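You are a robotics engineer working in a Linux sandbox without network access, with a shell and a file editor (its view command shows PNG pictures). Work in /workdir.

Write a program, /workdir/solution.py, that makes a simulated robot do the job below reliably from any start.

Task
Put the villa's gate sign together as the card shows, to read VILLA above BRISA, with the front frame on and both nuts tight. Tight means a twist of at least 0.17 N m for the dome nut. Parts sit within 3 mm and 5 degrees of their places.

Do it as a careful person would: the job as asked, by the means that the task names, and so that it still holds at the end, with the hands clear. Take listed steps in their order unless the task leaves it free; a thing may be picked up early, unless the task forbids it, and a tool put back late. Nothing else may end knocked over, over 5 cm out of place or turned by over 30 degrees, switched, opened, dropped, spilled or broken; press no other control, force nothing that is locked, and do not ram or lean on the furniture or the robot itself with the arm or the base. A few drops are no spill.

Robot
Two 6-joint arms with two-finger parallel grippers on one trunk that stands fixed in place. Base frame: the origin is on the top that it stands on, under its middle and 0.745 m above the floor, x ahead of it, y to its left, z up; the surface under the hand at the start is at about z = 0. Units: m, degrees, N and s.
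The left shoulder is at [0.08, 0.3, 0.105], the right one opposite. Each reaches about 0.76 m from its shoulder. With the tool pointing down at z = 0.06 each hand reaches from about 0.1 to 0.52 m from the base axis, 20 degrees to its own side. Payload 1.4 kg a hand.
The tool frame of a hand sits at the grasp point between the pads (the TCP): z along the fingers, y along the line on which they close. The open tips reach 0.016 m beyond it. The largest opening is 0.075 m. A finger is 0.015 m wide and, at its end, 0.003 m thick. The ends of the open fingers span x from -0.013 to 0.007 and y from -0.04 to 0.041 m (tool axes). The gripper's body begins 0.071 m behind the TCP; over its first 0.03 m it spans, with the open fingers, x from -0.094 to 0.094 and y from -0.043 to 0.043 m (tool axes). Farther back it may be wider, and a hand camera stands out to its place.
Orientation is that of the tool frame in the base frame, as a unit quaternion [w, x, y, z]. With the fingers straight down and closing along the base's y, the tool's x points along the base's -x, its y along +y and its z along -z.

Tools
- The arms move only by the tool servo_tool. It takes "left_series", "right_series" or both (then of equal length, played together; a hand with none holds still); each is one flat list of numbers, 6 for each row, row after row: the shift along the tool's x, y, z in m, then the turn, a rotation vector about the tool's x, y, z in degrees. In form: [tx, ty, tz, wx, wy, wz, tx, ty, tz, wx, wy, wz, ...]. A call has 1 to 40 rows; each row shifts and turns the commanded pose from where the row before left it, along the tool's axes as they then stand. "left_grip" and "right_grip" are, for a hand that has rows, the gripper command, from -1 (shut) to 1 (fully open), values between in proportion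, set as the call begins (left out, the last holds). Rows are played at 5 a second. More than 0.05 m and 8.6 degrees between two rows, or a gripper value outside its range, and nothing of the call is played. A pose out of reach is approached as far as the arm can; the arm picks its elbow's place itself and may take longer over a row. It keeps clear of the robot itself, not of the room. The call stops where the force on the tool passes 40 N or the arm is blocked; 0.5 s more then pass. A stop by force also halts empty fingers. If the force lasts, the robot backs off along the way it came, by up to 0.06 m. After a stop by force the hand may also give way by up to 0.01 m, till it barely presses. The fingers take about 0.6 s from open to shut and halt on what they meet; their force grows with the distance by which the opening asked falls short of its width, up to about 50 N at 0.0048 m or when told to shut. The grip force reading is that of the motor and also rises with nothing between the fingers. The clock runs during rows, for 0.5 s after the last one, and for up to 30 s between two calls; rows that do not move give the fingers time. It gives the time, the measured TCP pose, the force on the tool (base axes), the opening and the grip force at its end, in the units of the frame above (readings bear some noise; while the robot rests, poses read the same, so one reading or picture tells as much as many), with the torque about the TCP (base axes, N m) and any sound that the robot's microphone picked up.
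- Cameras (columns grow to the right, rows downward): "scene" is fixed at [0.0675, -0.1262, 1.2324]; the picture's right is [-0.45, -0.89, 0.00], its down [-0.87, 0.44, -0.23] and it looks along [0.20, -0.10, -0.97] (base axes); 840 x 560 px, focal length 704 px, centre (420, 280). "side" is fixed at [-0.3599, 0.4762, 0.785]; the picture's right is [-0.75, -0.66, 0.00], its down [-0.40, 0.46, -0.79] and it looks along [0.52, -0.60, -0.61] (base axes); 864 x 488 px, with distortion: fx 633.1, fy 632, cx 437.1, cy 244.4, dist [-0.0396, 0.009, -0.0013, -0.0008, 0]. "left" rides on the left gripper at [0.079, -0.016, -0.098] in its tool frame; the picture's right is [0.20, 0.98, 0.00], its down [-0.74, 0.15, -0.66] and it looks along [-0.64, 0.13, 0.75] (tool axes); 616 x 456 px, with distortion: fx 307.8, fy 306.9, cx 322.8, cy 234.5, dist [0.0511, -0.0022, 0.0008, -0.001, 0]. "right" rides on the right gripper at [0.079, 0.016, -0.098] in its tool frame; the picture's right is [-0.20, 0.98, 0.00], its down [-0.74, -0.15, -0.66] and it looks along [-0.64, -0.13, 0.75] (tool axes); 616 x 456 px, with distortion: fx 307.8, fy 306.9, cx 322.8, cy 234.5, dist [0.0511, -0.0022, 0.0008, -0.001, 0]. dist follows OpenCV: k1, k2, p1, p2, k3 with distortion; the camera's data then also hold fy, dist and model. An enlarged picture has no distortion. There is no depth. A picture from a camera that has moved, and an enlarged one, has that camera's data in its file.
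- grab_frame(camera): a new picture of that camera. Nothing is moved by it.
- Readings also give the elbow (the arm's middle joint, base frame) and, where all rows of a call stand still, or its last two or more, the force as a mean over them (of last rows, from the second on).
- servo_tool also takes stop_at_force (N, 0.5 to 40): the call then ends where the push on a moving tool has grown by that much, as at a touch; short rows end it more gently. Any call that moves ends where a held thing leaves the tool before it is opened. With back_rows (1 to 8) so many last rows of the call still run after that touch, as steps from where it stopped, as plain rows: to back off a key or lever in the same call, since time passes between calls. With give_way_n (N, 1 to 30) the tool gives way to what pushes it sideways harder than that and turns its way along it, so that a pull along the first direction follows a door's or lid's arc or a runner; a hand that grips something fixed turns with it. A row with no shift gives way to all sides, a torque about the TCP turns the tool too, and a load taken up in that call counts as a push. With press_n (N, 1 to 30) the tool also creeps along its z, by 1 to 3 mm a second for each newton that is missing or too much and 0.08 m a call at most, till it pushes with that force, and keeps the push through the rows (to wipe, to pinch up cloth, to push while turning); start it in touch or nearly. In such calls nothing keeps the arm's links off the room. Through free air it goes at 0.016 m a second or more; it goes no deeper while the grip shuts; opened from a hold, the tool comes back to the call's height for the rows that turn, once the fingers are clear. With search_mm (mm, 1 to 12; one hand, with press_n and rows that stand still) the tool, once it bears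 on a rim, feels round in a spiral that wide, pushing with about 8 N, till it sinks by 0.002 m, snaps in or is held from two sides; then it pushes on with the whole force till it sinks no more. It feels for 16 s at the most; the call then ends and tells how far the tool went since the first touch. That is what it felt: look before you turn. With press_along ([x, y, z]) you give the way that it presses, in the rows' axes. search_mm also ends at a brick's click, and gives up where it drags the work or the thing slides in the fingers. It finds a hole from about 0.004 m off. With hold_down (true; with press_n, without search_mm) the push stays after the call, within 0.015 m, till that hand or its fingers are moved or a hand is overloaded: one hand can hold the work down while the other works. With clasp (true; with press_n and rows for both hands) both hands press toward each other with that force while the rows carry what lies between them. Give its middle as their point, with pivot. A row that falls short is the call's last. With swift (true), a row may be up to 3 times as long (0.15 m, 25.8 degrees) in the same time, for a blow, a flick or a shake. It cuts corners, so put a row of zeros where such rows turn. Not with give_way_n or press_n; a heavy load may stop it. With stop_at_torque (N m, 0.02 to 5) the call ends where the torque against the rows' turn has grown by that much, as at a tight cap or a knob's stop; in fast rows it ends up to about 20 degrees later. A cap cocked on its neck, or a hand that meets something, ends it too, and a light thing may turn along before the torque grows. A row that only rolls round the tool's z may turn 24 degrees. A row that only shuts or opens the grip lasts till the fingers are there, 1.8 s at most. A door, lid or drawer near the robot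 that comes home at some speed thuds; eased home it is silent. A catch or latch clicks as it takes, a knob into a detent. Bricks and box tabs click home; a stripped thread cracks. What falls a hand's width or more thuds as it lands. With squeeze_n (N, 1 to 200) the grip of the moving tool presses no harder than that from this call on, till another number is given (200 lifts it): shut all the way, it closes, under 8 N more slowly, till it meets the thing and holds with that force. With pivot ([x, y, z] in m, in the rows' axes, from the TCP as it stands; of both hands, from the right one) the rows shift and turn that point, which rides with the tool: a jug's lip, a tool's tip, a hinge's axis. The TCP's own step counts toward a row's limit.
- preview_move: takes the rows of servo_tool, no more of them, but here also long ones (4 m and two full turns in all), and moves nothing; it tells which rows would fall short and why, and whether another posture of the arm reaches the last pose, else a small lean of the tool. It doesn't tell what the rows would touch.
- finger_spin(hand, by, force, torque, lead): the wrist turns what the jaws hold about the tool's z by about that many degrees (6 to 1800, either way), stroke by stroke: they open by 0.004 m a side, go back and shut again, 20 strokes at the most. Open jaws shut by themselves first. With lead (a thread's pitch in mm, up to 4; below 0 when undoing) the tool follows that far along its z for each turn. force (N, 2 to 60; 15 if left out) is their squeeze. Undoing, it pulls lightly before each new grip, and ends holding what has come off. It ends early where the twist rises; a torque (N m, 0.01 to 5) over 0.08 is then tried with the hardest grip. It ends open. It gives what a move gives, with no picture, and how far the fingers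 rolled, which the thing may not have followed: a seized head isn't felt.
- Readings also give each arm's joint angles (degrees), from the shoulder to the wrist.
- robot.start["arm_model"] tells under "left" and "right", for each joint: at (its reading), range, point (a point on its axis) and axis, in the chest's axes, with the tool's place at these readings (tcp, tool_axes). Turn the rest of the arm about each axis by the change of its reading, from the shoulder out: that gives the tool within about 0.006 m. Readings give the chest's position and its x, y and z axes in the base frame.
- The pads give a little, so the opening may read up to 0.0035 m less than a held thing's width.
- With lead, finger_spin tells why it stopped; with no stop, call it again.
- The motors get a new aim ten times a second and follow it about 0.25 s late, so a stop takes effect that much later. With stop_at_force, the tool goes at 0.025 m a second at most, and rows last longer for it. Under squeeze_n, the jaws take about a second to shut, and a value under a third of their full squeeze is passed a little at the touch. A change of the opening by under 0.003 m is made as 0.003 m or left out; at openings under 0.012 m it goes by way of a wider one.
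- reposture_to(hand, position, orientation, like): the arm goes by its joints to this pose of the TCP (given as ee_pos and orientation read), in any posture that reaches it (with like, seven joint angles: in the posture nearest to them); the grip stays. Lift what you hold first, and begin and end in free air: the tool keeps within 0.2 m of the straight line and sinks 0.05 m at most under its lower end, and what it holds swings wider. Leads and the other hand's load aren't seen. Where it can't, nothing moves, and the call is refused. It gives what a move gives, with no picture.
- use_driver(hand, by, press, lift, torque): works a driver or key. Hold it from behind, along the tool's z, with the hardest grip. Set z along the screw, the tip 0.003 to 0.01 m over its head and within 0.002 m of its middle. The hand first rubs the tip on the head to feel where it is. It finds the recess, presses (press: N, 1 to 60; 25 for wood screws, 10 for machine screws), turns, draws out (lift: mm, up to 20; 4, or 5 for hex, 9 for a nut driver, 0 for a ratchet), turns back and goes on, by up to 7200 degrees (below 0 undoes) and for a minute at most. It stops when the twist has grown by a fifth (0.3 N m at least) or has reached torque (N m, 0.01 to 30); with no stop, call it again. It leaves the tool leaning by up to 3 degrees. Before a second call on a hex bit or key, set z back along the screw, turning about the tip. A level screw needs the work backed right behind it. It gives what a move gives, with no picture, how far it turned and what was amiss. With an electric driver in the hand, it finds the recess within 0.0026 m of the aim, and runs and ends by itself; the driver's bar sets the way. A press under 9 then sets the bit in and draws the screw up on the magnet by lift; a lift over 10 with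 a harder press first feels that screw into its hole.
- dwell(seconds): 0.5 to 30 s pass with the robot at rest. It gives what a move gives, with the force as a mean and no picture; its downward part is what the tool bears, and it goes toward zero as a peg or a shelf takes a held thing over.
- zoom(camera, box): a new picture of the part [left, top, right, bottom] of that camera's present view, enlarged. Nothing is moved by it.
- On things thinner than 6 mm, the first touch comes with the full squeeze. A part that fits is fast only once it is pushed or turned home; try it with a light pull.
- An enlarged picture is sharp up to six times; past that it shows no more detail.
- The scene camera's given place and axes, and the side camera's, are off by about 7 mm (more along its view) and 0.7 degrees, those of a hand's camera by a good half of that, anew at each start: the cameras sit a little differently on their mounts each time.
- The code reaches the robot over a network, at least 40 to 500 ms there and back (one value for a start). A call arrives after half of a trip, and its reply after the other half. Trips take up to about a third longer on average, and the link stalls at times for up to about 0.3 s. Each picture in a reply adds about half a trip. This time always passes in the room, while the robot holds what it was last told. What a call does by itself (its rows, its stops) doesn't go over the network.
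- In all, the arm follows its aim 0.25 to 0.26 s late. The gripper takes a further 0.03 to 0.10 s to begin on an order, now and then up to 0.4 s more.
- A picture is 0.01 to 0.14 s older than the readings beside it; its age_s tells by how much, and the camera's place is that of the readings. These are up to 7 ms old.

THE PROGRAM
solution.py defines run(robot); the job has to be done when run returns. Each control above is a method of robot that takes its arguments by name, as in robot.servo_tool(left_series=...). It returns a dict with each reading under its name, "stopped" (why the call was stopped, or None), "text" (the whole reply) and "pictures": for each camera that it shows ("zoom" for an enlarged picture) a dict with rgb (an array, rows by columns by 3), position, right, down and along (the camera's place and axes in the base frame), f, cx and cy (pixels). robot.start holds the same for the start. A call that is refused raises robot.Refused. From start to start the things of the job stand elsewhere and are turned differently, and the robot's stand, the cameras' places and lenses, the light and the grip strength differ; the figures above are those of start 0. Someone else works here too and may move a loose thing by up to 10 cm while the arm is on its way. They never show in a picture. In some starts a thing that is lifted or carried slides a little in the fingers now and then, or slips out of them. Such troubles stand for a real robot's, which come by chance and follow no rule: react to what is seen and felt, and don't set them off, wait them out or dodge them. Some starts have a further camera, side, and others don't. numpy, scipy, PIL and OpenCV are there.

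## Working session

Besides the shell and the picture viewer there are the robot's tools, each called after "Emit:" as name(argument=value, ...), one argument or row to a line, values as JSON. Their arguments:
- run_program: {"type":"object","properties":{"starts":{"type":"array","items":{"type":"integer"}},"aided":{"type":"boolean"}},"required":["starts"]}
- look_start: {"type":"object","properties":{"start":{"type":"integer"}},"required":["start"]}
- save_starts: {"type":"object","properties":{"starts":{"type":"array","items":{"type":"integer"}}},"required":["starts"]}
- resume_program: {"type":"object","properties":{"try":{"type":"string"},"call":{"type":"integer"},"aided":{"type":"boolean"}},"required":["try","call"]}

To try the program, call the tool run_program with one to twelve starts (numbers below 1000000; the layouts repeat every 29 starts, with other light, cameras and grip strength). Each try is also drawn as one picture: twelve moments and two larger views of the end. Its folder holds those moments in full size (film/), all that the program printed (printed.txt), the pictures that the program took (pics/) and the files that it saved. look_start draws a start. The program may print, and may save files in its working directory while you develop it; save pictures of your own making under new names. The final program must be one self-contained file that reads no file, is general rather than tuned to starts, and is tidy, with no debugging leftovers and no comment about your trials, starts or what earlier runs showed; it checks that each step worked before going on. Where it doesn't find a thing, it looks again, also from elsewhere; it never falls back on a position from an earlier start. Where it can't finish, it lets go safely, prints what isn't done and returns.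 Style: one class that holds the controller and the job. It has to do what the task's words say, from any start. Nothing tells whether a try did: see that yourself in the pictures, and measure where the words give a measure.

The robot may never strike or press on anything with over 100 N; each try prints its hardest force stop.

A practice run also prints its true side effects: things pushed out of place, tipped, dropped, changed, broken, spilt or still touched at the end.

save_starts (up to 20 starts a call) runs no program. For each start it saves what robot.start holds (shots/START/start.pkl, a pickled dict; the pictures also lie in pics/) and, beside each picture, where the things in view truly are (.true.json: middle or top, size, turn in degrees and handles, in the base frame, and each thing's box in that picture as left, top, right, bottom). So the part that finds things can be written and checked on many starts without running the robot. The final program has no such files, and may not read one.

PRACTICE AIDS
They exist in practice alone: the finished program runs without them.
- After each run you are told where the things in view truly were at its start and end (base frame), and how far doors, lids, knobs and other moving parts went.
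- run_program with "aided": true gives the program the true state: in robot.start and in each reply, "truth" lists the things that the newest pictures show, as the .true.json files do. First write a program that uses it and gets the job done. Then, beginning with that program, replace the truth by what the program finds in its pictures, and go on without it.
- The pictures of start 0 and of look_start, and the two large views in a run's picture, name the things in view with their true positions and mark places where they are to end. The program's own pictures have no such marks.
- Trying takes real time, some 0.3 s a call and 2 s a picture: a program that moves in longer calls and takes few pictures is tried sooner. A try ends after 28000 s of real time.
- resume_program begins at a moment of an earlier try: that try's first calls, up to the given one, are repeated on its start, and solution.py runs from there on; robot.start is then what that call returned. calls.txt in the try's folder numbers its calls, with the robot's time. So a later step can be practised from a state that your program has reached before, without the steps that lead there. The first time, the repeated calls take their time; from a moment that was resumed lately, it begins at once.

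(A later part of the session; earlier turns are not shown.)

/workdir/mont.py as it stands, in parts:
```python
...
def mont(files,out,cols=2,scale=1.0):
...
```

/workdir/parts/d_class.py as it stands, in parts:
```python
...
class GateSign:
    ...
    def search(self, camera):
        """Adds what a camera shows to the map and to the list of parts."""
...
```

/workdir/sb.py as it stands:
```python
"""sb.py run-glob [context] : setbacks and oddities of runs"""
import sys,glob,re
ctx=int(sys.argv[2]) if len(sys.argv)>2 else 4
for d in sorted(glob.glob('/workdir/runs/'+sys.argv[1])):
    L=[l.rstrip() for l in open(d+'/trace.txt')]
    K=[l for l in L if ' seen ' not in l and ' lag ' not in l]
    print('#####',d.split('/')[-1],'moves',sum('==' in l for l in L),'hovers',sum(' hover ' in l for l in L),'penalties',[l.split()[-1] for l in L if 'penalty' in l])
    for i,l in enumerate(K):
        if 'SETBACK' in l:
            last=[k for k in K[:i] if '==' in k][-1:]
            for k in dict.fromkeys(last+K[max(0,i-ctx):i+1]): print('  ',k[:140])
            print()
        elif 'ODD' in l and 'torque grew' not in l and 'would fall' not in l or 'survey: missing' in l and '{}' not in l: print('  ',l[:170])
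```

Emit:
run_program(
  starts=[11759,11795,20018,20049,20080,20112,20143,20173,20206,20236],
)

```text
start 11759: the program ran to its end; ended at 1529 s after 788 calls; force stops 0; side effects: none; picture: runs/052_start11759/film.png
truly, at the start (base frame, m): letter tile middle [0.38, -0.15, 0.005], turned 92.0 degrees; letter tile middle [0.271, 0.38, 0.005], turned -95.0 degrees; letter tile middle [0.444, -0.047, 0.005], turned 69.0 degrees; letter tile middle [0.365, -0.048, 0.005], turned -91.0 degrees; letter tile middle [0.079, -0.018, 0.005], turned 176.0 degrees; letter tile middle [0.005, 0.106, 0.005], turned -157.0 degrees; letter tile middle [0.462, -0.122, 0.005], turned -66.0 degrees; letter tile middle [0.153, -0.347, 0.005], turned -145.0 degrees; letter tile middle [0.432, 0.093, 0.005], turned 40.0 degrees; letter tile middle [0.274, 0.293, 0.005], turned 159.0 degrees; front frame middle [0.384, -0.299, 0.017], turned -83.0 degrees; dome nut middle [0.396, 0.024, 0.009], turned -61.0 degrees; dome nut middle [0.342, 0.196, 0.009], turned 116.0 degrees; frame rest middle [0.384, -0.299, 0.007], turned -83.0 degrees; clay flower pot middle [0.335, 0.5, 0.043], turned -90.0 degrees; clay flower pot middle [0.305, -0.52, 0.038], turned -90.0 degrees
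truly, at the end (base frame, m): letter tile middle [0.253, 0.061, 0.008], turned -90.0 degrees; letter tile middle [0.186, -0.001, 0.008], turned -90.0 degrees; letter tile middle [0.253, -0.03, 0.008], turned -90.0 degrees; letter tile middle [0.253, 0.001, 0.008], turned -90.0 degrees; letter tile middle [0.186, -0.061, 0.008], turned -90.0 degrees; letter tile middle [0.186, 0.061, 0.008], turned -90.0 degrees; letter tile middle [0.186, 0.029, 0.008], turned -90.0 degrees; letter tile middle [0.253, 0.031, 0.008], turned -90.0 degrees; letter tile middle [0.186, -0.031, 0.008], turned -90.0 degrees; letter tile middle [0.253, -0.061, 0.008], turned -90.0 degrees; front frame middle [0.219, 0.001, 0.015], turned -90.0 degrees; dome nut middle [0.22, -0.1, 0.027], turned -81.0 degrees; dome nut middle [0.22, 0.1, 0.027], turned -86.0 degrees
The sign is together and both nuts are tight.

start 11795: the program ran to its end; ended at 1312 s after 610 calls; force stops 0; side effects: none; picture: runs/052_start11795/film.png
truly, at the start (base frame, m): letter tile middle [0.321, -0.043, 0.005], turned 17.0 degrees; letter tile middle [0.26, 0.497, 0.005], turned -89.0 degrees; letter tile middle [0.23, -0.202, 0.005], turned -32.0 degrees; letter tile middle [0.126, 0.223, 0.005], turned -173.0 degrees; letter tile middle [0.51, 0.032, 0.005], turned 176.0 degrees; letter tile middle [0.445, 0.4, 0.005], turned 97.0 degrees; letter tile middle [0.175, 0.016, 0.005], turned 51.0 degrees; letter tile middle [0.41, -0.149, 0.005], turned -2.0 degrees; letter tile middle [0.388, 0.49, 0.005], turned -32.0 degrees; letter tile middle [0.105, 0.489, 0.005], turned 6.0 degrees; front frame middle [0.54, -0.148, 0.017], turned -81.0 degrees; dome nut middle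 [0.47, 0.254, 0.009], turned 89.0 degrees; dome nut middle [0.326, 0.331, 0.009], turned -124.0 degrees; clay flower pot middle [0.405, -0.37, 0.038], turned -90.0 degrees; sign back middle [0.334, 0.15, 0.013], turned -90.0 degrees; sign card middle [0.609, 0.31, 0.133], turned -93.0 degrees
truly, at the end (base frame, m): letter tile middle [0.353, 0.211, 0.008], turned -90.0 degrees; letter tile middle [0.353, 0.181, 0.008], turned -90.0 degrees; letter tile middle [0.353, 0.151, 0.008], turned -90.0 degrees; letter tile middle [0.353, 0.121, 0.008], turned -90.0 degrees; letter tile middle [0.352, 0.089, 0.008], turned -90.0 degrees; letter tile middle [0.286, 0.211, 0.008], turned -90.0 degrees; letter tile middle [0.285, 0.179, 0.008], turned -90.0 degrees; letter tile middle [0.286, 0.149, 0.008], turned -90.0 degrees; letter tile middle [0.285, 0.119, 0.008], turned -90.0 degrees; letter tile middle [0.286, 0.089, 0.008], turned -90.0 degrees; front frame middle [0.319, 0.151, 0.015], turned -90.0 degrees; dome nut middle [0.319, 0.05, 0.027], turned -122.0 degrees; dome nut middle [0.319, 0.25, 0.027], turned -157.0 degrees
The sign is together and both nuts are tight.

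start 20018: the program ran to its end; ended at 1411 s after 776 calls; force stops 0; side effects: none; picture: runs/052_start20018/film.png
truly, at the start (base frame, m): letter tile middle [0.361, -0.155, 0.005], turned 81.0 degrees; letter tile middle [0.498, 0.094, 0.005], turned 144.0 degrees; letter tile middle [0.149, -0.033, 0.005], turned 49.0 degrees; letter tile middle [0.148, 0.088, 0.005], turned -31.0 degrees; letter tile middle [0.111, -0.129, 0.005], turned 78.0 degrees; letter tile middle [0.298, 0.229, 0.005], turned 150.0 degrees; letter tile middle [0.217, -0.233, 0.005], turned -38.0 degrees; letter tile middle [0.504, -0.038, 0.005], turned -112.0 degrees; letter tile middle [0.409, 0.214, 0.005], turned -127.0 degrees; letter tile middle [0.564, 0.185, 0.005], turned -140.0 degrees; front frame middle [0.508, -0.237, 0.017], turned -77.0 degrees; dome nut middle [0.482, 0.274, 0.009], turned -96.0 degrees; dome nut middle [0.354, 0.375, 0.009], turned -88.0 degrees; frame rest middle [0.508, -0.237, 0.007], turned -77.0 degrees; clay flower pot middle [0.405, -0.47, 0.038], turned -90.0 degrees; clay flower pot middle [0.435, 0.55, 0.043], turned -90.0 degrees
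truly, at the end (base frame, m): letter tile middle [0.353, 0.111, 0.008], turned -90.0 degrees; letter tile middle [0.286, 0.051, 0.008], turned -90.0 degrees; letter tile middle [0.353, 0.049, 0.008], turned -90.0 degrees; letter tile middle [0.353, 0.019, 0.008], turned -90.0 degrees; letter tile middle [0.352, -0.011, 0.008], turned -90.0 degrees; letter tile middle [0.286, 0.111, 0.008], turned -90.0 degrees; letter tile middle [0.286, 0.081, 0.008], turned -90.0 degrees; letter tile middle [0.353, 0.081, 0.008], turned -90.0 degrees; letter tile middle [0.286, 0.021, 0.008], turned -90.0 degrees; letter tile middle [0.285, -0.011, 0.008], turned -90.0 degrees; front frame middle [0.319, 0.05, 0.015], turned 90.0 degrees; dome nut middle [0.319, -0.05, 0.027], turned -40.0 degrees; dome nut middle [0.32, 0.15, 0.027], turned -152.0 degrees
Setback: the tile is not where it was
The sign is together and both nuts are tight.

start 20049: the program ran to its end; ended at 1476 s after 751 calls; force stops 0; side effects: none; picture: runs/052_start20049/film.png
truly, at the start (base frame, m): letter tile middle [0.243, -0.384, 0.005], turned 69.0 degrees; letter tile middle [0.22, 0.273, 0.005], turned 124.0 degrees; letter tile middle [0.206, -0.49, 0.005], turned -27.0 degrees; letter tile middle [0.383, 0.055, 0.005], turned -157.0 degrees; letter tile middle [0.305, -0.513, 0.005], turned -79.0 degrees; letter tile middle [0.071, 0.093, 0.005], turned -24.0 degrees; letter tile middle [0.515, -0.017, 0.005], turned -165.0 degrees; letter tile middle [0.186, -0.274, 0.005], turned 78.0 degrees; letter tile middle [0.572, 0.187, 0.005], turned 99.0 degrees; letter tile middle [0.151, -0.035, 0.005], turned -16.0 degrees; front frame middle [0.449, -0.415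, 0.017], turned -96.0 degrees; dome nut middle [0.449, 0.027, 0.009], turned 157.0 degrees; dome nut middle [0.371, 0.187, 0.009], turned -103.0 degrees; clay flower pot middle [0.435, 0.35, 0.043], turned -90.0 degrees; frame rest middle [0.449, -0.415, 0.007], turned -96.0 degrees; sign back middle [0.334, -0.15, 0.013], turned -90.0 degrees
truly, at the end (base frame, m): letter tile middle [0.353, -0.09, 0.008], turned -91.0 degrees; letter tile middle [0.287, -0.152, 0.008], turned -90.0 degrees; letter tile middle [0.353, -0.182, 0.008], turned -90.0 degrees; letter tile middle [0.354, -0.151, 0.008], turned -90.0 degrees; letter tile middle [0.353, -0.212, 0.008], turned -90.0 degrees; letter tile middle [0.286, -0.091, 0.008], turned -91.0 degrees; letter tile middle [0.286, -0.121, 0.008], turned -90.0 degrees; letter tile middle [0.353, -0.121, 0.008], turned -90.0 degrees; letter tile middle [0.287, -0.182, 0.008], turned -90.0 degrees; letter tile middle [0.286, -0.212, 0.008], turned -90.0 degrees; front frame middle [0.32, -0.151, 0.015], turned -90.0 degrees; dome nut middle [0.32, -0.051, 0.027], turned -39.0 degrees; dome nut middle [0.319, -0.251, 0.027], turned -20.0 degrees
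Setback: the tile is not where it was
Setback: the left arm was stopped: stopped in row 7 (left hand): the held thing left the tool; the commanded pose is now the measured one
Setback: the right arm was stopped: stopped in row 18 (right hand): the held thing left the tool; the commanded pose is now the measured one
The sign is together and both nuts are tight.

start 20080: the program ran to its end; ended at 1387 s after 692 calls; force stops 0; side effects: none; picture: runs/052_start20080/film.png
truly, at the start (base frame, m): letter tile middle [0.292, -0.571, 0.005], turned -51.0 degrees; letter tile middle [0.494, -0.066, 0.005], turned 77.0 degrees; letter tile middle [0.188, -0.115, 0.005], turned 24.0 degrees; letter tile middle [0.532, -0.232, 0.005], turned 71.0 degrees; letter tile middle [0.088, -0.424, 0.005], turned 93.0 degrees; letter tile middle [0.5, 0.074, 0.005], turned -176.0 degrees; letter tile middle [0.253, -0.493, 0.005], turned 73.0 degrees; letter tile middle [0.278, -0.419, 0.005], turned -68.0 degrees; letter tile middle [0.317, 0.044, 0.005], turned 146.0 degrees; letter tile middle [0.154, 0.002, 0.005], turned -153.0 degrees; front frame middle [0.507, -0.473, 0.017], turned -90.0 degrees; dome nut middle [0.444, 0.039, 0.009], turned -38.0 degrees; dome nut middle [0.42, 0.149, 0.009], turned 64.0 degrees; clay flower pot middle [0.435, 0.35, 0.043], turned -90.0 degrees; sign back middle [0.334, -0.15, 0.013], turned -90.0 degrees; frame rest middle [0.507, -0.473, 0.007], turned -90.0 degrees
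truly, at the end (base frame, m): letter tile middle [0.354, -0.09, 0.008], turned -91.0 degrees; letter tile middle [0.354, -0.121, 0.008], turned -90.0 degrees; letter tile middle [0.354, -0.181, 0.008], turned -91.0 degrees; letter tile middle [0.354, -0.151, 0.008], turned -91.0 degrees; letter tile middle [0.353, -0.211, 0.008], turned -91.0 degrees; letter tile middle [0.288, -0.089, 0.008], turned -91.0 degrees; letter tile middle [0.287, -0.12, 0.008], turned -91.0 degrees; letter tile middle [0.287, -0.15, 0.008], turned -91.0 degrees; letter tile middle [0.287, -0.18, 0.008], turned -91.0 degrees; letter tile middle [0.286, -0.21, 0.008], turned -91.0 degrees; front frame middle [0.321, -0.149, 0.015], turned -91.0 degrees; dome nut middle [0.321, -0.05, 0.027], turned 96.0 degrees; dome nut middle [0.319, -0.25, 0.027], turned 160.0 degrees
The sign is together and both nuts are tight.

start 20112: the program ran to its end; ended at 1490 s after 738 calls; force stops 0; side effects: none; picture: runs/052_start20112/film.png
truly, at the start (base frame, m): letter tile middle [0.331, -0.378, 0.005], turned 52.0 degrees; letter tile middle [0.224, 0.16, 0.005], turned -95.0 degrees; letter tile middle [0.221, -0.417, 0.005], turned -128.0 degrees; letter tile middle [0.08, 0.137, 0.005], turned -26.0 degrees; letter tile middle [0.137, -0.065, 0.005], turned -160.0 degrees; letter tile middle [0.235, 0.37, 0.005], turned 149.0 degrees; letter tile middle [0.493, -0.04, 0.005], turned 65.0 degrees; letter tile middle [0.156, -0.231, 0.005], turned 127.0 degrees; letter tile middle [0.31, 0.156, 0.005], turned -131.0 degrees; letter tile middle [0.388, 0.349, 0.005], turned -138.0 degrees; front frame middle [0.518, -0.352, 0.017], turned -101.0 degrees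; dome nut middle [0.383, 0.103, 0.009], turned -158.0 degrees; dome nut middle [0.435, 0.265, 0.009], turned -134.0 degrees; clay flower pot middle [0.435, 0.45, 0.043], turned -90.0 degrees; frame rest middle [0.518, -0.352, 0.007], turned -101.0 degrees; sign back middle [0.334, -0.05, 0.013], turned -90.0 degrees
truly, at the end (base frame, m): letter tile middle [0.353, 0.012, 0.008], turned -90.0 degrees; letter tile middle [0.353, -0.018, 0.008], turned -90.0 degrees; letter tile middle [0.353, -0.048, 0.008], turned -90.0 degrees; letter tile middle [0.353, -0.08, 0.008], turned -91.0 degrees; letter tile middle [0.286, -0.111, 0.008], turned -90.0 degrees; letter tile middle [0.286, 0.011, 0.008], turned -90.0 degrees; letter tile middle [0.286, -0.02, 0.008], turned -90.0 degrees; letter tile middle [0.286, -0.05, 0.008], turned -90.0 degrees; letter tile middle [0.286, -0.081, 0.008], turned -90.0 degrees; letter tile middle [0.352, -0.111, 0.008], turned -90.0 degrees; front frame middle [0.319, -0.05, 0.015], turned 90.0 degrees; dome nut middle [0.319, 0.051, 0.027], turned 7.0 degrees; dome nut middle [0.319, -0.149, 0.027], turned -43.0 degrees
Setback: the tile is not where it was
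The sign is together and both nuts are tight.

start 20143: the program ran to its end; ended at 1398 s after 705 calls; force stops 0; side effects: none; picture: runs/052_start20143/film.png
truly, at the start (base frame, m): letter tile middle [0.131, -0.099, 0.005], turned 45.0 degrees; letter tile middle [0.507, 0.221, 0.005], turned -102.0 degrees; letter tile middle [0.508, 0.041, 0.005], turned -172.0 degrees; letter tile middle [0.525, 0.129, 0.005], turned 74.0 degrees; letter tile middle [0.173, 0.07, 0.005], turned 79.0 degrees; letter tile middle [0.158, 0.206, 0.005], turned 129.0 degrees; letter tile middle [0.328, -0.071, 0.005], turned -73.0 degrees; letter tile middle [0.257, -0.221, 0.005], turned 102.0 degrees; letter tile middle [0.22, 0.318, 0.005], turned 14.0 degrees; letter tile middle [0.327, 0.449, 0.005], turned -172.0 degrees; front frame middle [0.5, -0.148, 0.017], turned -95.0 degrees; dome nut middle [0.45, 0.353, 0.009], turned -164.0 degrees; dome nut middle [0.543, 0.336, 0.009], turned -93.0 degrees; clay flower pot middle [0.405, -0.37, 0.038], turned -90.0 degrees; sign back middle [0.334, 0.15, 0.013], turned -90.0 degrees; frame rest middle [0.5, -0.148, 0.007], turned -95.0 degrees
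truly, at the end (base frame, m): letter tile middle [0.355, 0.211, 0.008], turned -91.0 degrees; letter tile middle [0.287, 0.15, 0.008], turned -91.0 degrees; letter tile middle [0.354, 0.151, 0.008], turned -91.0 degrees; letter tile middle [0.354, 0.121, 0.008], turned -91.0 degrees; letter tile middle [0.286, 0.09, 0.008], turned -91.0 degrees; letter tile middle [0.288, 0.211, 0.008], turned -91.0 degrees; letter tile middle [0.287, 0.18, 0.008], turned -91.0 degrees; letter tile middle [0.355, 0.181, 0.008], turned -91.0 degrees; letter tile middle [0.287, 0.12, 0.008], turned -91.0 degrees; letter tile middle [0.353, 0.089, 0.008], turned -90.0 degrees; front frame middle [0.321, 0.15, 0.015], turned -91.0 degrees; dome nut middle [0.319, 0.05, 0.027], turned -22.0 degrees; dome nut middle [0.322, 0.25, 0.027], turned -160.0 degrees
The sign is together and both nuts are tight.

start 20173: the program ran to its end; ended at 1496 s after 710 calls; force stops 0; side effects: none; picture: runs/052_start20173/film.png
truly, at the start (base frame, m): letter tile middle [0.3, -0.13, 0.005], turned 50.0 degrees; letter tile middle [0.212, 0.251, 0.005], turned -142.0 degrees; letter tile middle [0.234, -0.229, 0.005], turned -90.0 degrees; letter tile middle [0.511, 0.273, 0.005], turned -135.0 degrees; letter tile middle [0.408, -0.103, 0.005], turned -96.0 degrees; letter tile middle [0.492, 0.426, 0.005], turned 14.0 degrees; letter tile middle [0.383, -0.351, 0.005], turned -19.0 degrees; letter tile middle [0.157, -0.159, 0.005], turned 109.0 degrees; letter tile middle [0.257, 0.484, 0.005], turned -122.0 degrees; letter tile middle [0.279, 0.418, 0.005], turned -86.0 degrees; front frame middle [0.566, -0.22, 0.017], turned -88.0 degrees; dome nut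 middle [0.374, 0.279, 0.009], turned -57.0 degrees; dome nut middle [0.43, 0.273, 0.009], turned 98.0 degrees; clay flower pot middle [0.405, -0.47, 0.038], turned -90.0 degrees; frame rest middle [0.566, -0.22, 0.007], turned -88.0 degrees; clay flower pot middle [0.435, 0.55, 0.043], turned -90.0 degrees
truly, at the end (base frame, m): letter tile middle [0.353, 0.111, 0.008], turned -91.0 degrees; letter tile middle [0.352, 0.079, 0.008], turned -90.0 degrees; letter tile middle [0.353, 0.019, 0.008], turned -90.0 degrees; letter tile middle [0.353, 0.049, 0.008], turned -90.0 degrees; letter tile middle [0.286, -0.011, 0.008], turned -90.0 degrees; letter tile middle [0.286, 0.11, 0.008], turned -90.0 degrees; letter tile middle [0.286, 0.079, 0.008], turned -90.0 degrees; letter tile middle [0.286, 0.049, 0.008], turned -90.0 degrees; letter tile middle [0.286, 0.019, 0.008], turned -90.0 degrees; letter tile middle [0.353, -0.011, 0.008], turned -90.0 degrees; front frame middle [0.32, 0.05, 0.015], turned -90.0 degrees; dome nut middle [0.319, 0.15, 0.027], turned -95.0 degrees; dome nut middle [0.32, -0.05, 0.027], turned 29.0 degrees
The sign is together and both nuts are tight.

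start 20206: the program ran to its end; ended at 1345 s after 639 calls; force stops 0; side effects: none; picture: runs/052_start20206/film.png
truly, at the start (base frame, m): letter tile middle [0.262, -0.413, 0.005], turned 161.0 degrees; letter tile middle [0.5, 0.158, 0.005], turned -116.0 degrees; letter tile middle [0.229, -0.324, 0.005], turned -128.0 degrees; letter tile middle [0.114, 0.127, 0.005], turned 144.0 degrees; letter tile middle [0.101, -0.096, 0.005], turned -12.0 degrees; letter tile middle [0.14, 0.005, 0.005], turned -139.0 degrees; letter tile middle [0.164, -0.226, 0.005], turned 16.0 degrees; letter tile middle [0.453, -0.021, 0.005], turned -56.0 degrees; letter tile middle [0.241, 0.306, 0.005], turned -35.0 degrees; letter tile middle [0.442, 0.064, 0.005], turned 152.0 degrees; front frame middle [0.404, -0.307, 0.017], turned -82.0 degrees; dome nut middle [0.319, 0.224, 0.009], turned 52.0 degrees; dome nut middle [0.401, 0.259, 0.009], turned 50.0 degrees; frame rest middle [0.404, -0.307, 0.007], turned -82.0 degrees; clay flower pot middle [0.385, 0.5, 0.043], turned -90.0 degrees; clay flower pot middle [0.355, -0.52, 0.038], turned -90.0 degrees
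truly, at the end (base frame, m): letter tile middle [0.303, 0.062, 0.008], turned -90.0 degrees; letter tile middle [0.302, 0.032, 0.008], turned -90.0 degrees; letter tile middle [0.303, -0.028, 0.008], turned -90.0 degrees; letter tile middle [0.303, 0.002, 0.008], turned -90.0 degrees; letter tile middle [0.303, -0.059, 0.008], turned -90.0 degrees; letter tile middle [0.236, 0.061, 0.008], turned -90.0 degrees; letter tile middle [0.236, 0.031, 0.008], turned -90.0 degrees; letter tile middle [0.236, 0.001, 0.008], turned -91.0 degrees; letter tile middle [0.235, -0.03, 0.008], turned -90.0 degrees; letter tile middle [0.236, -0.061, 0.008], turned -90.0 degrees; front frame middle [0.269, 0.001, 0.015], turned -90.0 degrees; dome nut middle [0.269, 0.1, 0.027], turned 18.0 degrees; dome nut middle [0.27, -0.1, 0.027], turned -154.0 degrees
The sign is together and both nuts are tight.

start 20236: the program ran to its end; ended at 1468 s after 773 calls; force stops 0; side effects: none; picture: runs/052_start20236/film.png
truly, at the start (base frame, m): letter tile middle [0.505, 0.092, 0.005], turned 46.0 degrees; letter tile middle [0.418, 0.481, 0.005], turned 174.0 degrees; letter tile middle [0.495, -0.021, 0.005], turned -94.0 degrees; letter tile middle [0.469, 0.168, 0.005], turned -56.0 degrees; letter tile middle [0.106, -0.146, 0.005], turned 56.0 degrees; letter tile middle [0.288, 0.408, 0.005], turned -96.0 degrees; letter tile middle [0.185, -0.162, 0.005], turned 152.0 degrees; letter tile middle [0.183, 0.001, 0.005], turned 17.0 degrees; letter tile middle [0.179, 0.195, 0.005], turned 176.0 degrees; letter tile middle [0.147, 0.46, 0.005], turned -142.0 degrees; front frame middle [0.525, -0.123, 0.017], turned -80.0 degrees; dome nut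 middle [0.416, 0.337, 0.009], turned 161.0 degrees; dome nut middle [0.511, 0.31, 0.009], turned -132.0 degrees; clay flower pot middle [0.405, -0.37, 0.038], turned -90.0 degrees; sign back middle [0.334, 0.15, 0.013], turned -90.0 degrees; frame rest middle [0.525, -0.123, 0.007], turned -80.0 degrees
truly, at the end (base frame, m): letter tile middle [0.353, 0.211, 0.008], turned -91.0 degrees; letter tile middle [0.286, 0.152, 0.008], turned -90.0 degrees; letter tile middle [0.353, 0.12, 0.008], turned -90.0 degrees; letter tile middle [0.353, 0.151, 0.008], turned -90.0 degrees; letter tile middle [0.352, 0.089, 0.008], turned -90.0 degrees; letter tile middle [0.287, 0.212, 0.008], turned -90.0 degrees; letter tile middle [0.286, 0.182, 0.008], turned -90.0 degrees; letter tile middle [0.353, 0.181, 0.008], turned -90.0 degrees; letter tile middle [0.286, 0.122, 0.008], turned -90.0 degrees; letter tile middle [0.286, 0.089, 0.008], turned -90.0 degrees; front frame middle [0.319, 0.15, 0.015], turned -91.0 degrees; dome nut middle [0.32, 0.25, 0.027], turned 130.0 degrees; dome nut middle [0.319, 0.05, 0.027], turned 8.0 degrees
Setback: no part is within reach
The sign is together and both nuts are tight.
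```

```bash
cd /workdir; ls resume.txt 2>&1; ls runs | tail -12; python3 sb.py '052_start*' 2>&1 | cut -c1-220 | head -80
```

```text
ls: cannot access 'resume.txt': No such file or directory
050_start11795
051_start11795
052_start11759
052_start11795
052_start20018
052_start20049
052_start20080
052_start20112
052_start20143
052_start20173
052_start20206
052_start20236
##### 052_start11759 moves 29 hovers 91 penalties ['inf', 'inf', '10', '10', 'inf', '10', 'inf', 'inf']
##### 052_start11795 moves 17 hovers 55 penalties ['10']
##### 052_start20018 moves 21 hovers 85 penalties []
   226 362s == tile V at [ 347. -163.    0.   81.] right cost 10.8 grasp 58 0.0 to [195. -95.  30.]
   226 362s routes right [ 32.  21.  93.  66.  90. -49.] worst 0
   227 362s routes right [ 32.  21.  93.  66.  90. -49.] worst 0
   230 366s [129] sight tile moved [-1.61 -1.68 -0.53  0.16  0.14  0.04] 0.97 95
   232 368s [130] sight tile moved [-1.16  0.34 -0.03  0.    0.02  0.06] 0.04 4
   232 368s SETBACK the tile is not where it was

##### 052_start20049 moves 19 hovers 77 penalties []
   212 343s == tile S at [200. -93.   0. -30.] right cost 1.0 grasp 58 0.0 to (1, 3)
   215 354s routes right [ 65.  -3. 120.  64.  92. -85.] worst 0
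   216 354s routes right [ 65.  -3. 120.  64.  92. -85.] worst 0
   220 366s [136] sight tile moved [-2.33  1.46 -0.13 -0.03 -0.22 -0.2 ] 0.95 93
   222 368s [137] sight tile moved [-1.79 -3.58  1.54 -0.    0.    0.  ] 0.02 2
   222 368s SETBACK the tile is not where it was

   349 592s ODD {} stopped in row 7 (left hand): the held thing left the tool; the commanded pose is now the measured one
   337 564s == tile B at [ 77.  95.   0. -25.] left cost 3.4 grasp 58 0.4 to (1, 0)
   346 585s hover 15: miss 0.65 [-0.63  0.31 -0.39  0.29 -0.03 -0.27]
   347 588s sunk to [-0.7  -0.88 -0.81  0.29 -0.02 -0.39]
   348 590s gripped 56.8 force 50.4
   349 592s ODD {} stopped in row 7 (left hand): the held thing left the tool; the commanded pose is now the measured one
   349 592s SETBACK the left arm was stopped: stopped in row 7 (left hand): the held thing left the tool; the commanded pose is now the measure

   697 1391s ODD {} stopped in row 18 (right hand): the held thing left the tool; the commanded pose is now the measured one
   603 1112s == nut None at [254.  -6.   0.   0.] right cost 0.8 grasp 25.5 0.0 to -1
   693 1379s [367] nut at -99.97 0.36 18.55 0.87 sign [ 325.67 -149.48  -90.28]
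   695 1382s [368] sight sign moved [ 0.13 -0.15  0.3  -0.05  0.03 -0.06] 0.72 108
   695 1382s hover 0: miss 0.65 [ 0.43  0.48  0.62 -0.41  0.07 -0.15]
   697 1391s ODD {} stopped in row 18 (right hand): the held thing left the tool; the commanded pose is now the measured one
   697 1391s SETBACK the right arm was stopped: stopped in row 18 (right hand): the held thing left the tool; the commanded pose is now the mea

##### 052_start20080 moves 19 hovers 68 penalties ['10']
##### 052_start20112 moves 25 hovers 67 penalties ['inf', 'inf', 'inf', 'inf', '10']
   70 118s == tile S at [ 308.  178.    0. -131.] left cost 2.2 grasp 58 0.4 to (1, 3)
   70 118s routes right [-142.   15.   72.   82.   90.    0.] worst 0
   73 128s routes left [-33.   5. 112.  64.  98.  96.] worst 0
   74 128s routes left [-33.   5. 112.  64.  98.  96.] worst 0
   78 140s [41] sight tile moved [ -9.41 -21.12  37.47  -4.9    8.17  22.69] 0.13 10
   78 140s SETBACK the tile is not where it was

##### 052_start20143 moves 21 hovers 70 penalties ['inf']
##### 052_start20173 moves 18 hovers 77 penalties []
##### 052_start20206 moves 18 hovers 59 penalties ['inf', 'inf']
##### 052_start20236 moves 18 hovers 73 penalties []
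   350 590s == tile A at [226.  -6.   0. -30.] left cost 31.3 grasp 58 0.0 to (0, 4)
   378 640s [208] tile (0, 4) off [-0.17 -0.41  0.24 -0.23  0.07  0.14] 0.94 68
   378 640s tile (0, 0) off [-0.31 -0.05  0.    0.    0.    0.04] 0.00 0
   378 640s tile (0, 1) off [-0.87 -0.46  0.    0.    0.    0.05] 0.00 0
   378 640s tile (0, 2) off [-0.66  0.41 -0.39 -0.05 -0.    0.18] 0.93 42
   378 640s SETBACK no part is within reach
```

```bash
cd /workdir; ls runs/052_start20049 | grep -v '^n0\|^state' | head -20; ls runs/052_start20049/film; cat mont.py
```

```text
calls.txt
film
film.png
first.pkl
pics
printed.txt
solution.py
trace.txt
00_0s.png
01_42s.png
02_101s.png
03_145s.png
04_231s.png
05_336s.png
06_528s.png
07_726s.png
08_907s.png
09_1063s.png
10_1313s.png
11_1476s.png
import sys,cv2,numpy as np
def mont(files,out,cols=2,scale=1.0):
    ims=[]
    for f in files:
        im=cv2.imread(f) if isinstance(f,str) else f
        if scale!=1: im=cv2.resize(im,None,fx=scale,fy=scale,interpolation=cv2.INTER_AREA if scale<1 else cv2.INTER_CUBIC)
        if isinstance(f,str):
            im=im.copy(); cv2.putText(im,f.split('/')[-1][:-4],(5,18),0,.55,(0,0,255),1,cv2.LINE_AA)
        ims.append(im)
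    h=max(i.shape[0] for i in ims); w=max(i.shape[1] for i in ims)
    while len(ims)%cols: ims.append(np.zeros((h,w,3),np.uint8))
    ims=[cv2.copyMakeBorder(i,0,h-i.shape[0],0,w-i.shape[1],0) for i in ims]
    cv2.imwrite(out,np.vstack([np.hstack(ims[i:i+cols]) for i in range(0,len(ims),cols)]))
if __name__=='__main__':
    mont(sys.argv[4:],sys.argv[1],int(sys.argv[2]),float(sys.argv[3]))
```

```bash
cd /workdir; awk '$1>=680 && $1<=760' runs/052_start20049/trace.txt | grep -v "lag \|routes\|spots" | cut -c1-190 | head -70; echo; awk '$1>=376 && $1<=425' runs/052_start20236/trace.txt | grep -v "lag \|routes\|spots" | cut -c1-190 | head -40; grep "==" runs/052_start20236/trace.txt | cut -c1-150
```

```text
680 1334s [362] sight sign moved [-0.09 -0.04  0.02 -0.19 -0.09  0.08] 0.73 106
681 1334s [363] nut at -99.99 0.48 19.55 0.87 sign [ 325.78 -149.43  -90.16]
683 1345s stroke stopped False J6 103 t6 0.02 M [0.08, -0.09, 0.0] F [-0.3, -0.4, 0.5] w 24.1
686 1355s [364] sight sign moved [ 0.36 -0.04  0.01  0.06  0.03 -0.05] 0.75 113
687 1355s [365] nut at -100.01 0.50 19.03 0.82 sign [ 325.74 -149.79  -90.21]
689 1369s stroke stopped False J6 102 t6 0.04 M [-0.01, 0.03, 0.12] F [1.1, 1.9, 0.4] w 23.1
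692 1379s [366] sight sign moved [-0.31 -0.07 -0.48  0.13  0.02 -0.07] 0.72 105
693 1379s [367] nut at -99.97 0.36 18.55 0.87 sign [ 325.67 -149.48  -90.28]
695 1382s [368] sight sign moved [ 0.13 -0.15  0.3  -0.05  0.03 -0.06] 0.72 108
695 1382s hover 0: miss 0.65 [ 0.43  0.48  0.62 -0.41  0.07 -0.15]
697 1391s ODD {} stopped in row 18 (right hand): the held thing left the tool; the commanded pose is now the measured one
697 1391s SETBACK the right arm was stopped: stopped in row 18 (right hand): the held thing left the tool; the commanded pose is now the measured one
703 1404s [370] seen sign None [ 322.57 -150.89    6.16    0.45   -0.09  -90.24] share 0.87 381 letter 1.00 1.00
703 1404s [371] survey: missing {}
707 1417s [372] sight sign moved [-0.68  0.09 -0.57 -0.05  0.24  0.04] 0.80 124
709 1420s [373] sight sign moved [-1.12  0.01 -0.04  0.04  0.15  0.08] 0.75 113
710 1420s [374] nut at -100.09 0.23 18.36 0.90 sign [ 325.26 -148.76  -90.12]
712 1423s [375] sight sign moved [ 0.98 -0.18  0.14 -0.07 -0.16 -0.06] 0.75 111
712 1423s hover 0: miss 0.36 [-0.03 -0.36  0.72 -0.12 -0.17  0.1 ]
714 1428s ODD {} stopped in row 4 (right hand): the torque grew by the amount asked; the commanded pose is now the measured one
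714 1428s stroke stopped True J6 -87 t6 0.05 M [-0.04, 0.01, -0.01] F [0.8, 1.3, 1.3] w 22.8
717 1431s [376] sight sign moved [-0.06  0.25 -0.21  0.07 -0.03  0.02] 0.72 108
718 1431s [377] nut at -100.08 0.22 18.40 0.85 sign [ 325.32 -149.68  -90.16]
720 1435s tighten J6 -100.0 t6 0.01 - 0.05 M [-0.05, 0.06, 0.01] F [-0.2, 0.0, 0.7] sign [ 325.32 -149.68  -90.16]
721 1437s tighten J6 -97.3 t6 -0.04 - 0.05 M [0.07, 0.01, -0.05] F [-0.5, 0.6, 0.1] sign [ 325.32 -149.68  -90.16]
722 1438s tighten J6 -95.0 t6 -0.01 - 0.05 M [-0.12, 0.03, 0.0] F [-0.6, 0.0, 0.3] sign [ 325.32 -149.68  -90.16]
723 1439s tighten J6 -92.8 t6 -0.08 - 0.05 M [-0.26, 0.06, -0.09] F [-0.5, 0.6, -0.5] sign [ 325.32 -149.68  -90.16]
724 1440s tighten J6 -90.9 t6 -0.11 - 0.05 M [-0.15, 0.08, -0.1] F [-0.5, 0.0, 0.2] sign [ 325.32 -149.68  -90.16]
725 1442s tighten J6 -89.3 t6 -0.02 - 0.05 M [0.04, -0.01, 0.0] F [-1.1, 0.5, 1.4] sign [ 325.32 -149.68  -90.16]
726 1443s tighten J6 -88.3 t6 0.06 - 0.05 M [0.1, -0.06, 0.12] F [-0.9, -1.0, 0.0] sign [ 325.32 -149.68  -90.16]
727 1444s tighten J6 -86.4 t6 0.14 - 0.05 M [-0.2, 0.15, 0.13] F [0.0, 0.3, 1.3] sign [ 325.32 -149.68  -90.16]
728 1445s tighten J6 -84.5 t6 0.15 - 0.05 M [-0.14, 0.08, 0.16] F [0.1, -0.3, 1.5] sign [ 325.32 -149.68  -90.16]
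729 1447s tighten J6 -82.5 t6 0.06 - 0.05 M [0.13, -0.17, 0.16] F [-1.8, -1.2, 0.2] sign [ 325.32 -149.68  -90.16]
730 1448s tighten J6 -80.9 t6 0.14 - 0.05 M [-0.01, 0.01, 0.2] F [-1.3, -0.6, -0.3] sign [ 325.32 -149.68  -90.16]
731 1449s tighten J6 -79.3 t6 0.13 - 0.05 M [0.09, -0.13, 0.26] F [-2.8, -1.1, 1.0] sign [ 325.32 -149.68  -90.16]
732 1451s tighten J6 -77.0 t6 0.26 - 0.05 M [-0.13, 0.1, 0.23] F [0.3, 0.6, 0.4] sign [ 325.32 -149.68  -90.16]
733 1451s [378] sight sign moved [ 0.64 -0.13  0.27  0.08  0.04 -0.05] 0.67 86
734 1452s tighten J6 -75.3 t6 0.34 - 0.05 M [0.02, 0.12, 0.32] F [0.4, 0.0, 0.0] sign [ 325.19 -150.32  -90.21]
735 1452s [379] sight sign moved [-0.08 -0.51 -0.14  0.06  0.   -0.4 ] 0.68 85
736 1454s tighten J6 -73.8 t6 0.34 - 0.05 M [-0.02, 0.14, 0.34] F [0.0, -0.3, 0.8] sign [ 324.68 -150.24  -90.62]
737 1454s [380] sight sign moved [ 0.36  0.19 -0.03 -0.03  0.32  0.2 ] 0.67 84
738 1455s tighten J6 -72.1 t6 0.31 - 0.05 M [-0.08, 0.16, 0.33] F [-0.7, 0.0, 1.0] sign [ 324.87 -150.6   -90.41]
739 1455s [381] sight sign moved [ 0.12 -0.26 -0.23  0.11  0.21 -0.12] 0.70 87
740 1457s tighten J6 -70.3 t6 0.37 - 0.05 M [0.02, -0.07, 0.41] F [-0.5, -0.7, -0.5] sign [ 324.61 -150.72  -90.53]
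741 1457s [382] sight sign moved [-0.04 -0.49 -0.29  0.    0.19 -0.29] 0.69 85
742 1458s tighten J6 -68.4 t6 0.42 - 0.05 M [-0.01, -0.11, 0.44] F [-0.1, -0.6, -0.1] sign [ 324.12 -150.67  -90.82]
743 1458s [383] sight sign moved [ 0.18  0.12 -0.17  0.01  0.29  0.2 ] 0.67 81
744 1460s tighten J6 -66.6 t6 0.40 - 0.05 M [0.0, -0.17, 0.48] F [-1.6, -0.6, 0.2] sign [ 324.24 -150.85  -90.61]
745 1460s [384] sight sign moved [-0.07 -0.23 -0.07  0.06 -0.08 -0.21] 0.68 81
746 1462s tighten J6 -65.2 t6 0.46 - 0.05 M [-0.05, 0.19, 0.49] F [-1.1, 0.2, 0.7] sign [ 324.01 -150.77  -90.82]

378 640s [207] sight sign moved [-0.01 -0.04  0.24 -0.04 -0.03  0.01] 0.94 154
378 640s [208] tile (0, 4) off [-0.17 -0.41  0.24 -0.23  0.07  0.14] 0.94 68
378 640s tile (0, 0) off [-0.31 -0.05  0.    0.    0.    0.04] 0.00 0
378 640s tile (0, 1) off [-0.87 -0.46  0.    0.    0.    0.05] 0.00 0
378 640s tile (0, 2) off [-0.66  0.41 -0.39 -0.05 -0.    0.18] 0.93 42
378 640s SETBACK no part is within reach
383 650s [213] seen sign None [307.9  148.36 -13.49   0.04   0.18 -90.3 ] share 0.91 395 letter 1.00 1.00
384 650s [214] seen frame on rest None [ 510.56 -122.98    3.1    -1.49   -1.21  -80.25] share 0.63 196 letter 1.00 1.00
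385 650s [215] seen tile L [478.69 -20.17  -3.27   0.2    0.28 -94.34] share 0.89 51 letter 0.74 0.12
386 650s upright 0.51 35 toppled 0.52 48 tilt 162 hole 0.11
386 650s [216] seen nut None [402.08 334.97  -0.01   0.    -0.    -0.  ] share 0.51 35 letter 1.00 1.00
387 650s upright 0.68 46 toppled 0.59 54 tilt 131 hole 0.10
387 650s [217] seen nut None [494.83 307.16  -0.01   0.    -0.    -0.  ] share 0.68 46 letter 1.00 1.00
387 650s [218] survey: missing {}
387 650s == tile L at [478. -19.   0. -94.] left cost 18.1 grasp 58 7.1 to [225.  -5.   0.]
392 666s [220] sight tile moved [ 4.98  2.57  1.66  0.19 -0.69  0.01] 0.91 59
394 669s [221] sight tile moved [ 0.3  -0.27  0.35  0.02 -0.05  0.04] 0.91 59
394 669s hover 15: miss 1.06 [-1.08  0.16  0.25  0.04 -0.05 -0.11]
395 671s sunk to [ 1.78 -0.18  1.99  0.02  0.12 -0.19]
397 674s [222] sight tile moved [-0.51  0.21 -0.58 -0.06  0.14  0.03] 0.88 61
397 674s hover 15: miss 1.47 [-2.32 -1.07 -1.78 -0.18 -0.1   0.17]
399 676s [223] sight tile moved [ 0.23 -0.03  0.19 -0.06 -0.11 -0.15] 0.86 57
399 676s hover 15: miss 1.27 [ 2.15 -0.53  1.2   0.3   0.3  -0.2 ]
400 679s sunk to [ 1.73  0.8   0.25 -0.16 -0.    0.03]
401 681s gripped 56.7 force 55.3
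404 686s [225] hold tile changed [ 0.23 -0.02  0.76 -0.15 -0.19 -0.52] 0.85 62
408 697s sunk to [ 0.79 -2.22 -3.03  0.06 -0.26 -0.31]
411 701s [226] sight tile moved [-0.72 -0.83  0.16 -0.11 -0.14  0.33] 0.84 82
411 701s == tile L at [222.  -8.   0.   1.] left cost 1.2 grasp 58 0.0 to (0, 3)
415 705s [228] sight tile moved [-1.05 -0.15 -0.24 -0.1   0.32 -0.09] 0.90 88
417 707s [229] sight tile moved [-0.08  0.3  -0.15 -0.05 -0.1  -0.13] 0.94 92
417 707s hover 15: miss 2.03 [-0.15 -2.03 -1.32 -0.03  0.19 -0.24]
419 710s [230] sight tile moved [ 0.02 -0.11  0.04 -0.1   0.06 -0.02] 0.88 86
419 710s hover 15: miss 1.12 [-0.9  -0.66 -0.79 -0.01 -0.09  0.2 ]
420 712s sunk to [-0.05  0.98  1.16 -0.12  0.14  0.08]
421 714s gripped 57.0 force 55.4
423 717s [232] hold tile changed [ 0.26 -0.01  2.47  0.22  0.36  0.2 ] 0.89 67
423 717s slot (0, 3) low 29.34 high 30.73
87 133s == tile B at [276. 405.   0. -96.] left cost 1.2 grasp 58 0.0 to (1, 0)
109 167s == tile V at [488.  93.   0.  46.] left cost 2.6 grasp 58 0.4 to (0, 0)
134 211s == tile I at [170.   4.   0.  17.] left cost 1.0 grasp 58 0.0 to (0, 1)
156 245s == tile L at [453. 167.   0. -56.] left cost 1.9 grasp 58 0.4 to (0, 2)
180 278s == tile R at [ 171. -157.    0.  152.] right cost 10.3 grasp 30 0.5 to [ 225.   -5. -150.]
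200 321s == tile R at [ 225.   -4.    0. -150.] left cost 1.0 grasp 58 0.0 to (1, 1)
228 374s == tile I at [404. 476.   0. 174.] left cost 10.2 grasp 58 0.0 to [315. 355. -90.]
245 404s == tile I at [315. 356.   0. -90.] left cost 0.9 grasp 58 0.0 to (1, 2)
269 442s == tile S at [167. 195.   0. 175.] left cost 7.3 grasp 58 1.8 to (1, 3)
291 476s == tile A at [ 137.  457.    0. -142.] left cost 10.1 grasp 58 0.0 to [225. 415. 120.]
308 507s == tile A at [225. 414.   0. 120.] left cost 1.0 grasp 58 0.0 to (1, 4)
330 546s == tile A at [  94. -141.    0.   56.] right cost 40.6 grasp 58 0.4 to [225.  -5. -30.]
350 590s == tile A at [226.  -6.   0. -30.] left cost 31.3 grasp 58 0.0 to (0, 4)
387 650s == tile L at [478. -19.   0. -94.] left cost 18.1 grasp 58 7.1 to [225.  -5.   0.]
411 701s == tile L at [222.  -8.   0.   1.] left cost 1.2 grasp 58 0.0 to (0, 3)
435 734s == frame None at [ 507. -119.   14.  -80.] right cost 6.5 grasp 13.8 1.8 to [306. 150. -90.]
464 788s == nut None at [402. 335.   0.  -0.] left cost 0.2 grasp 25.5 0.0 to -1
610 1112s == nut None at [495. 307.   0.  -0.] left cost 1.0 grasp 25.5 0.0 to 1
```

```bash
cd /workdir; python3 - <<'EOF'
import glob,cv2,numpy as np,re
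from mont import mont
fs=[]
for d in sorted(glob.glob('runs/052_*')):
    L=[l for l in open(d+'/trace.txt') if 'frame off' in l]
    n=int(re.search(r'\[(\d+)\]',L[-1])[1]); print(d,L[-1].strip())
    im=cv2.imread(f'{d}/n{n:04d}.jpg'); cv2.putText(im,d[-5:],(4,44),0,.8,(0,0,255),2); fs.append(im[:340,60:560])
mont(fs,'view/a.png',4,.85)
EOF
```

```text
runs/052_start11759 465 786s [278] frame off [-0.74  0.43  0.03  0.1   0.04  0.11] 0.96 200
runs/052_start11795 346 642s [219] frame off [-0.74  0.03 -0.41 -0.03  0.07 -0.14] 0.95 201
runs/052_start20018 488 769s [286] frame off [ 0.34  0.42  0.31 -0.38 -0.28 -0.15] 0.93 198
runs/052_start20049 423 704s [270] frame off [-0.12  0.33 -0.25  0.15 -0.11  0.09] 0.92 182
runs/052_start20080 384 648s [238] frame off [-0.25  0.09 -0.12  0.12 -0.06 -0.09] 0.93 189
runs/052_start20112 460 808s [274] frame off [ 0.36 -0.25 -0.03  0.12  0.05  0.13] 0.90 208
runs/052_start20143 454 778s [263] frame off [-0.74  0.07 -0.11  0.07 -0.64 -0.07] 0.90 191
runs/052_start20173 435 810s [257] frame off [ 0.7   0.63  0.08 -0.25  0.22  0.18] 0.93 216
runs/052_start20206 378 680s [236] frame off [-0.38  0.31 -0.18  0.26 -0.07 -0.3 ] 0.94 189
runs/052_start20236 464 788s [262] frame off [-0.81  0.08 -0.11  0.16 -0.8  -0.16] 0.94 202
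```

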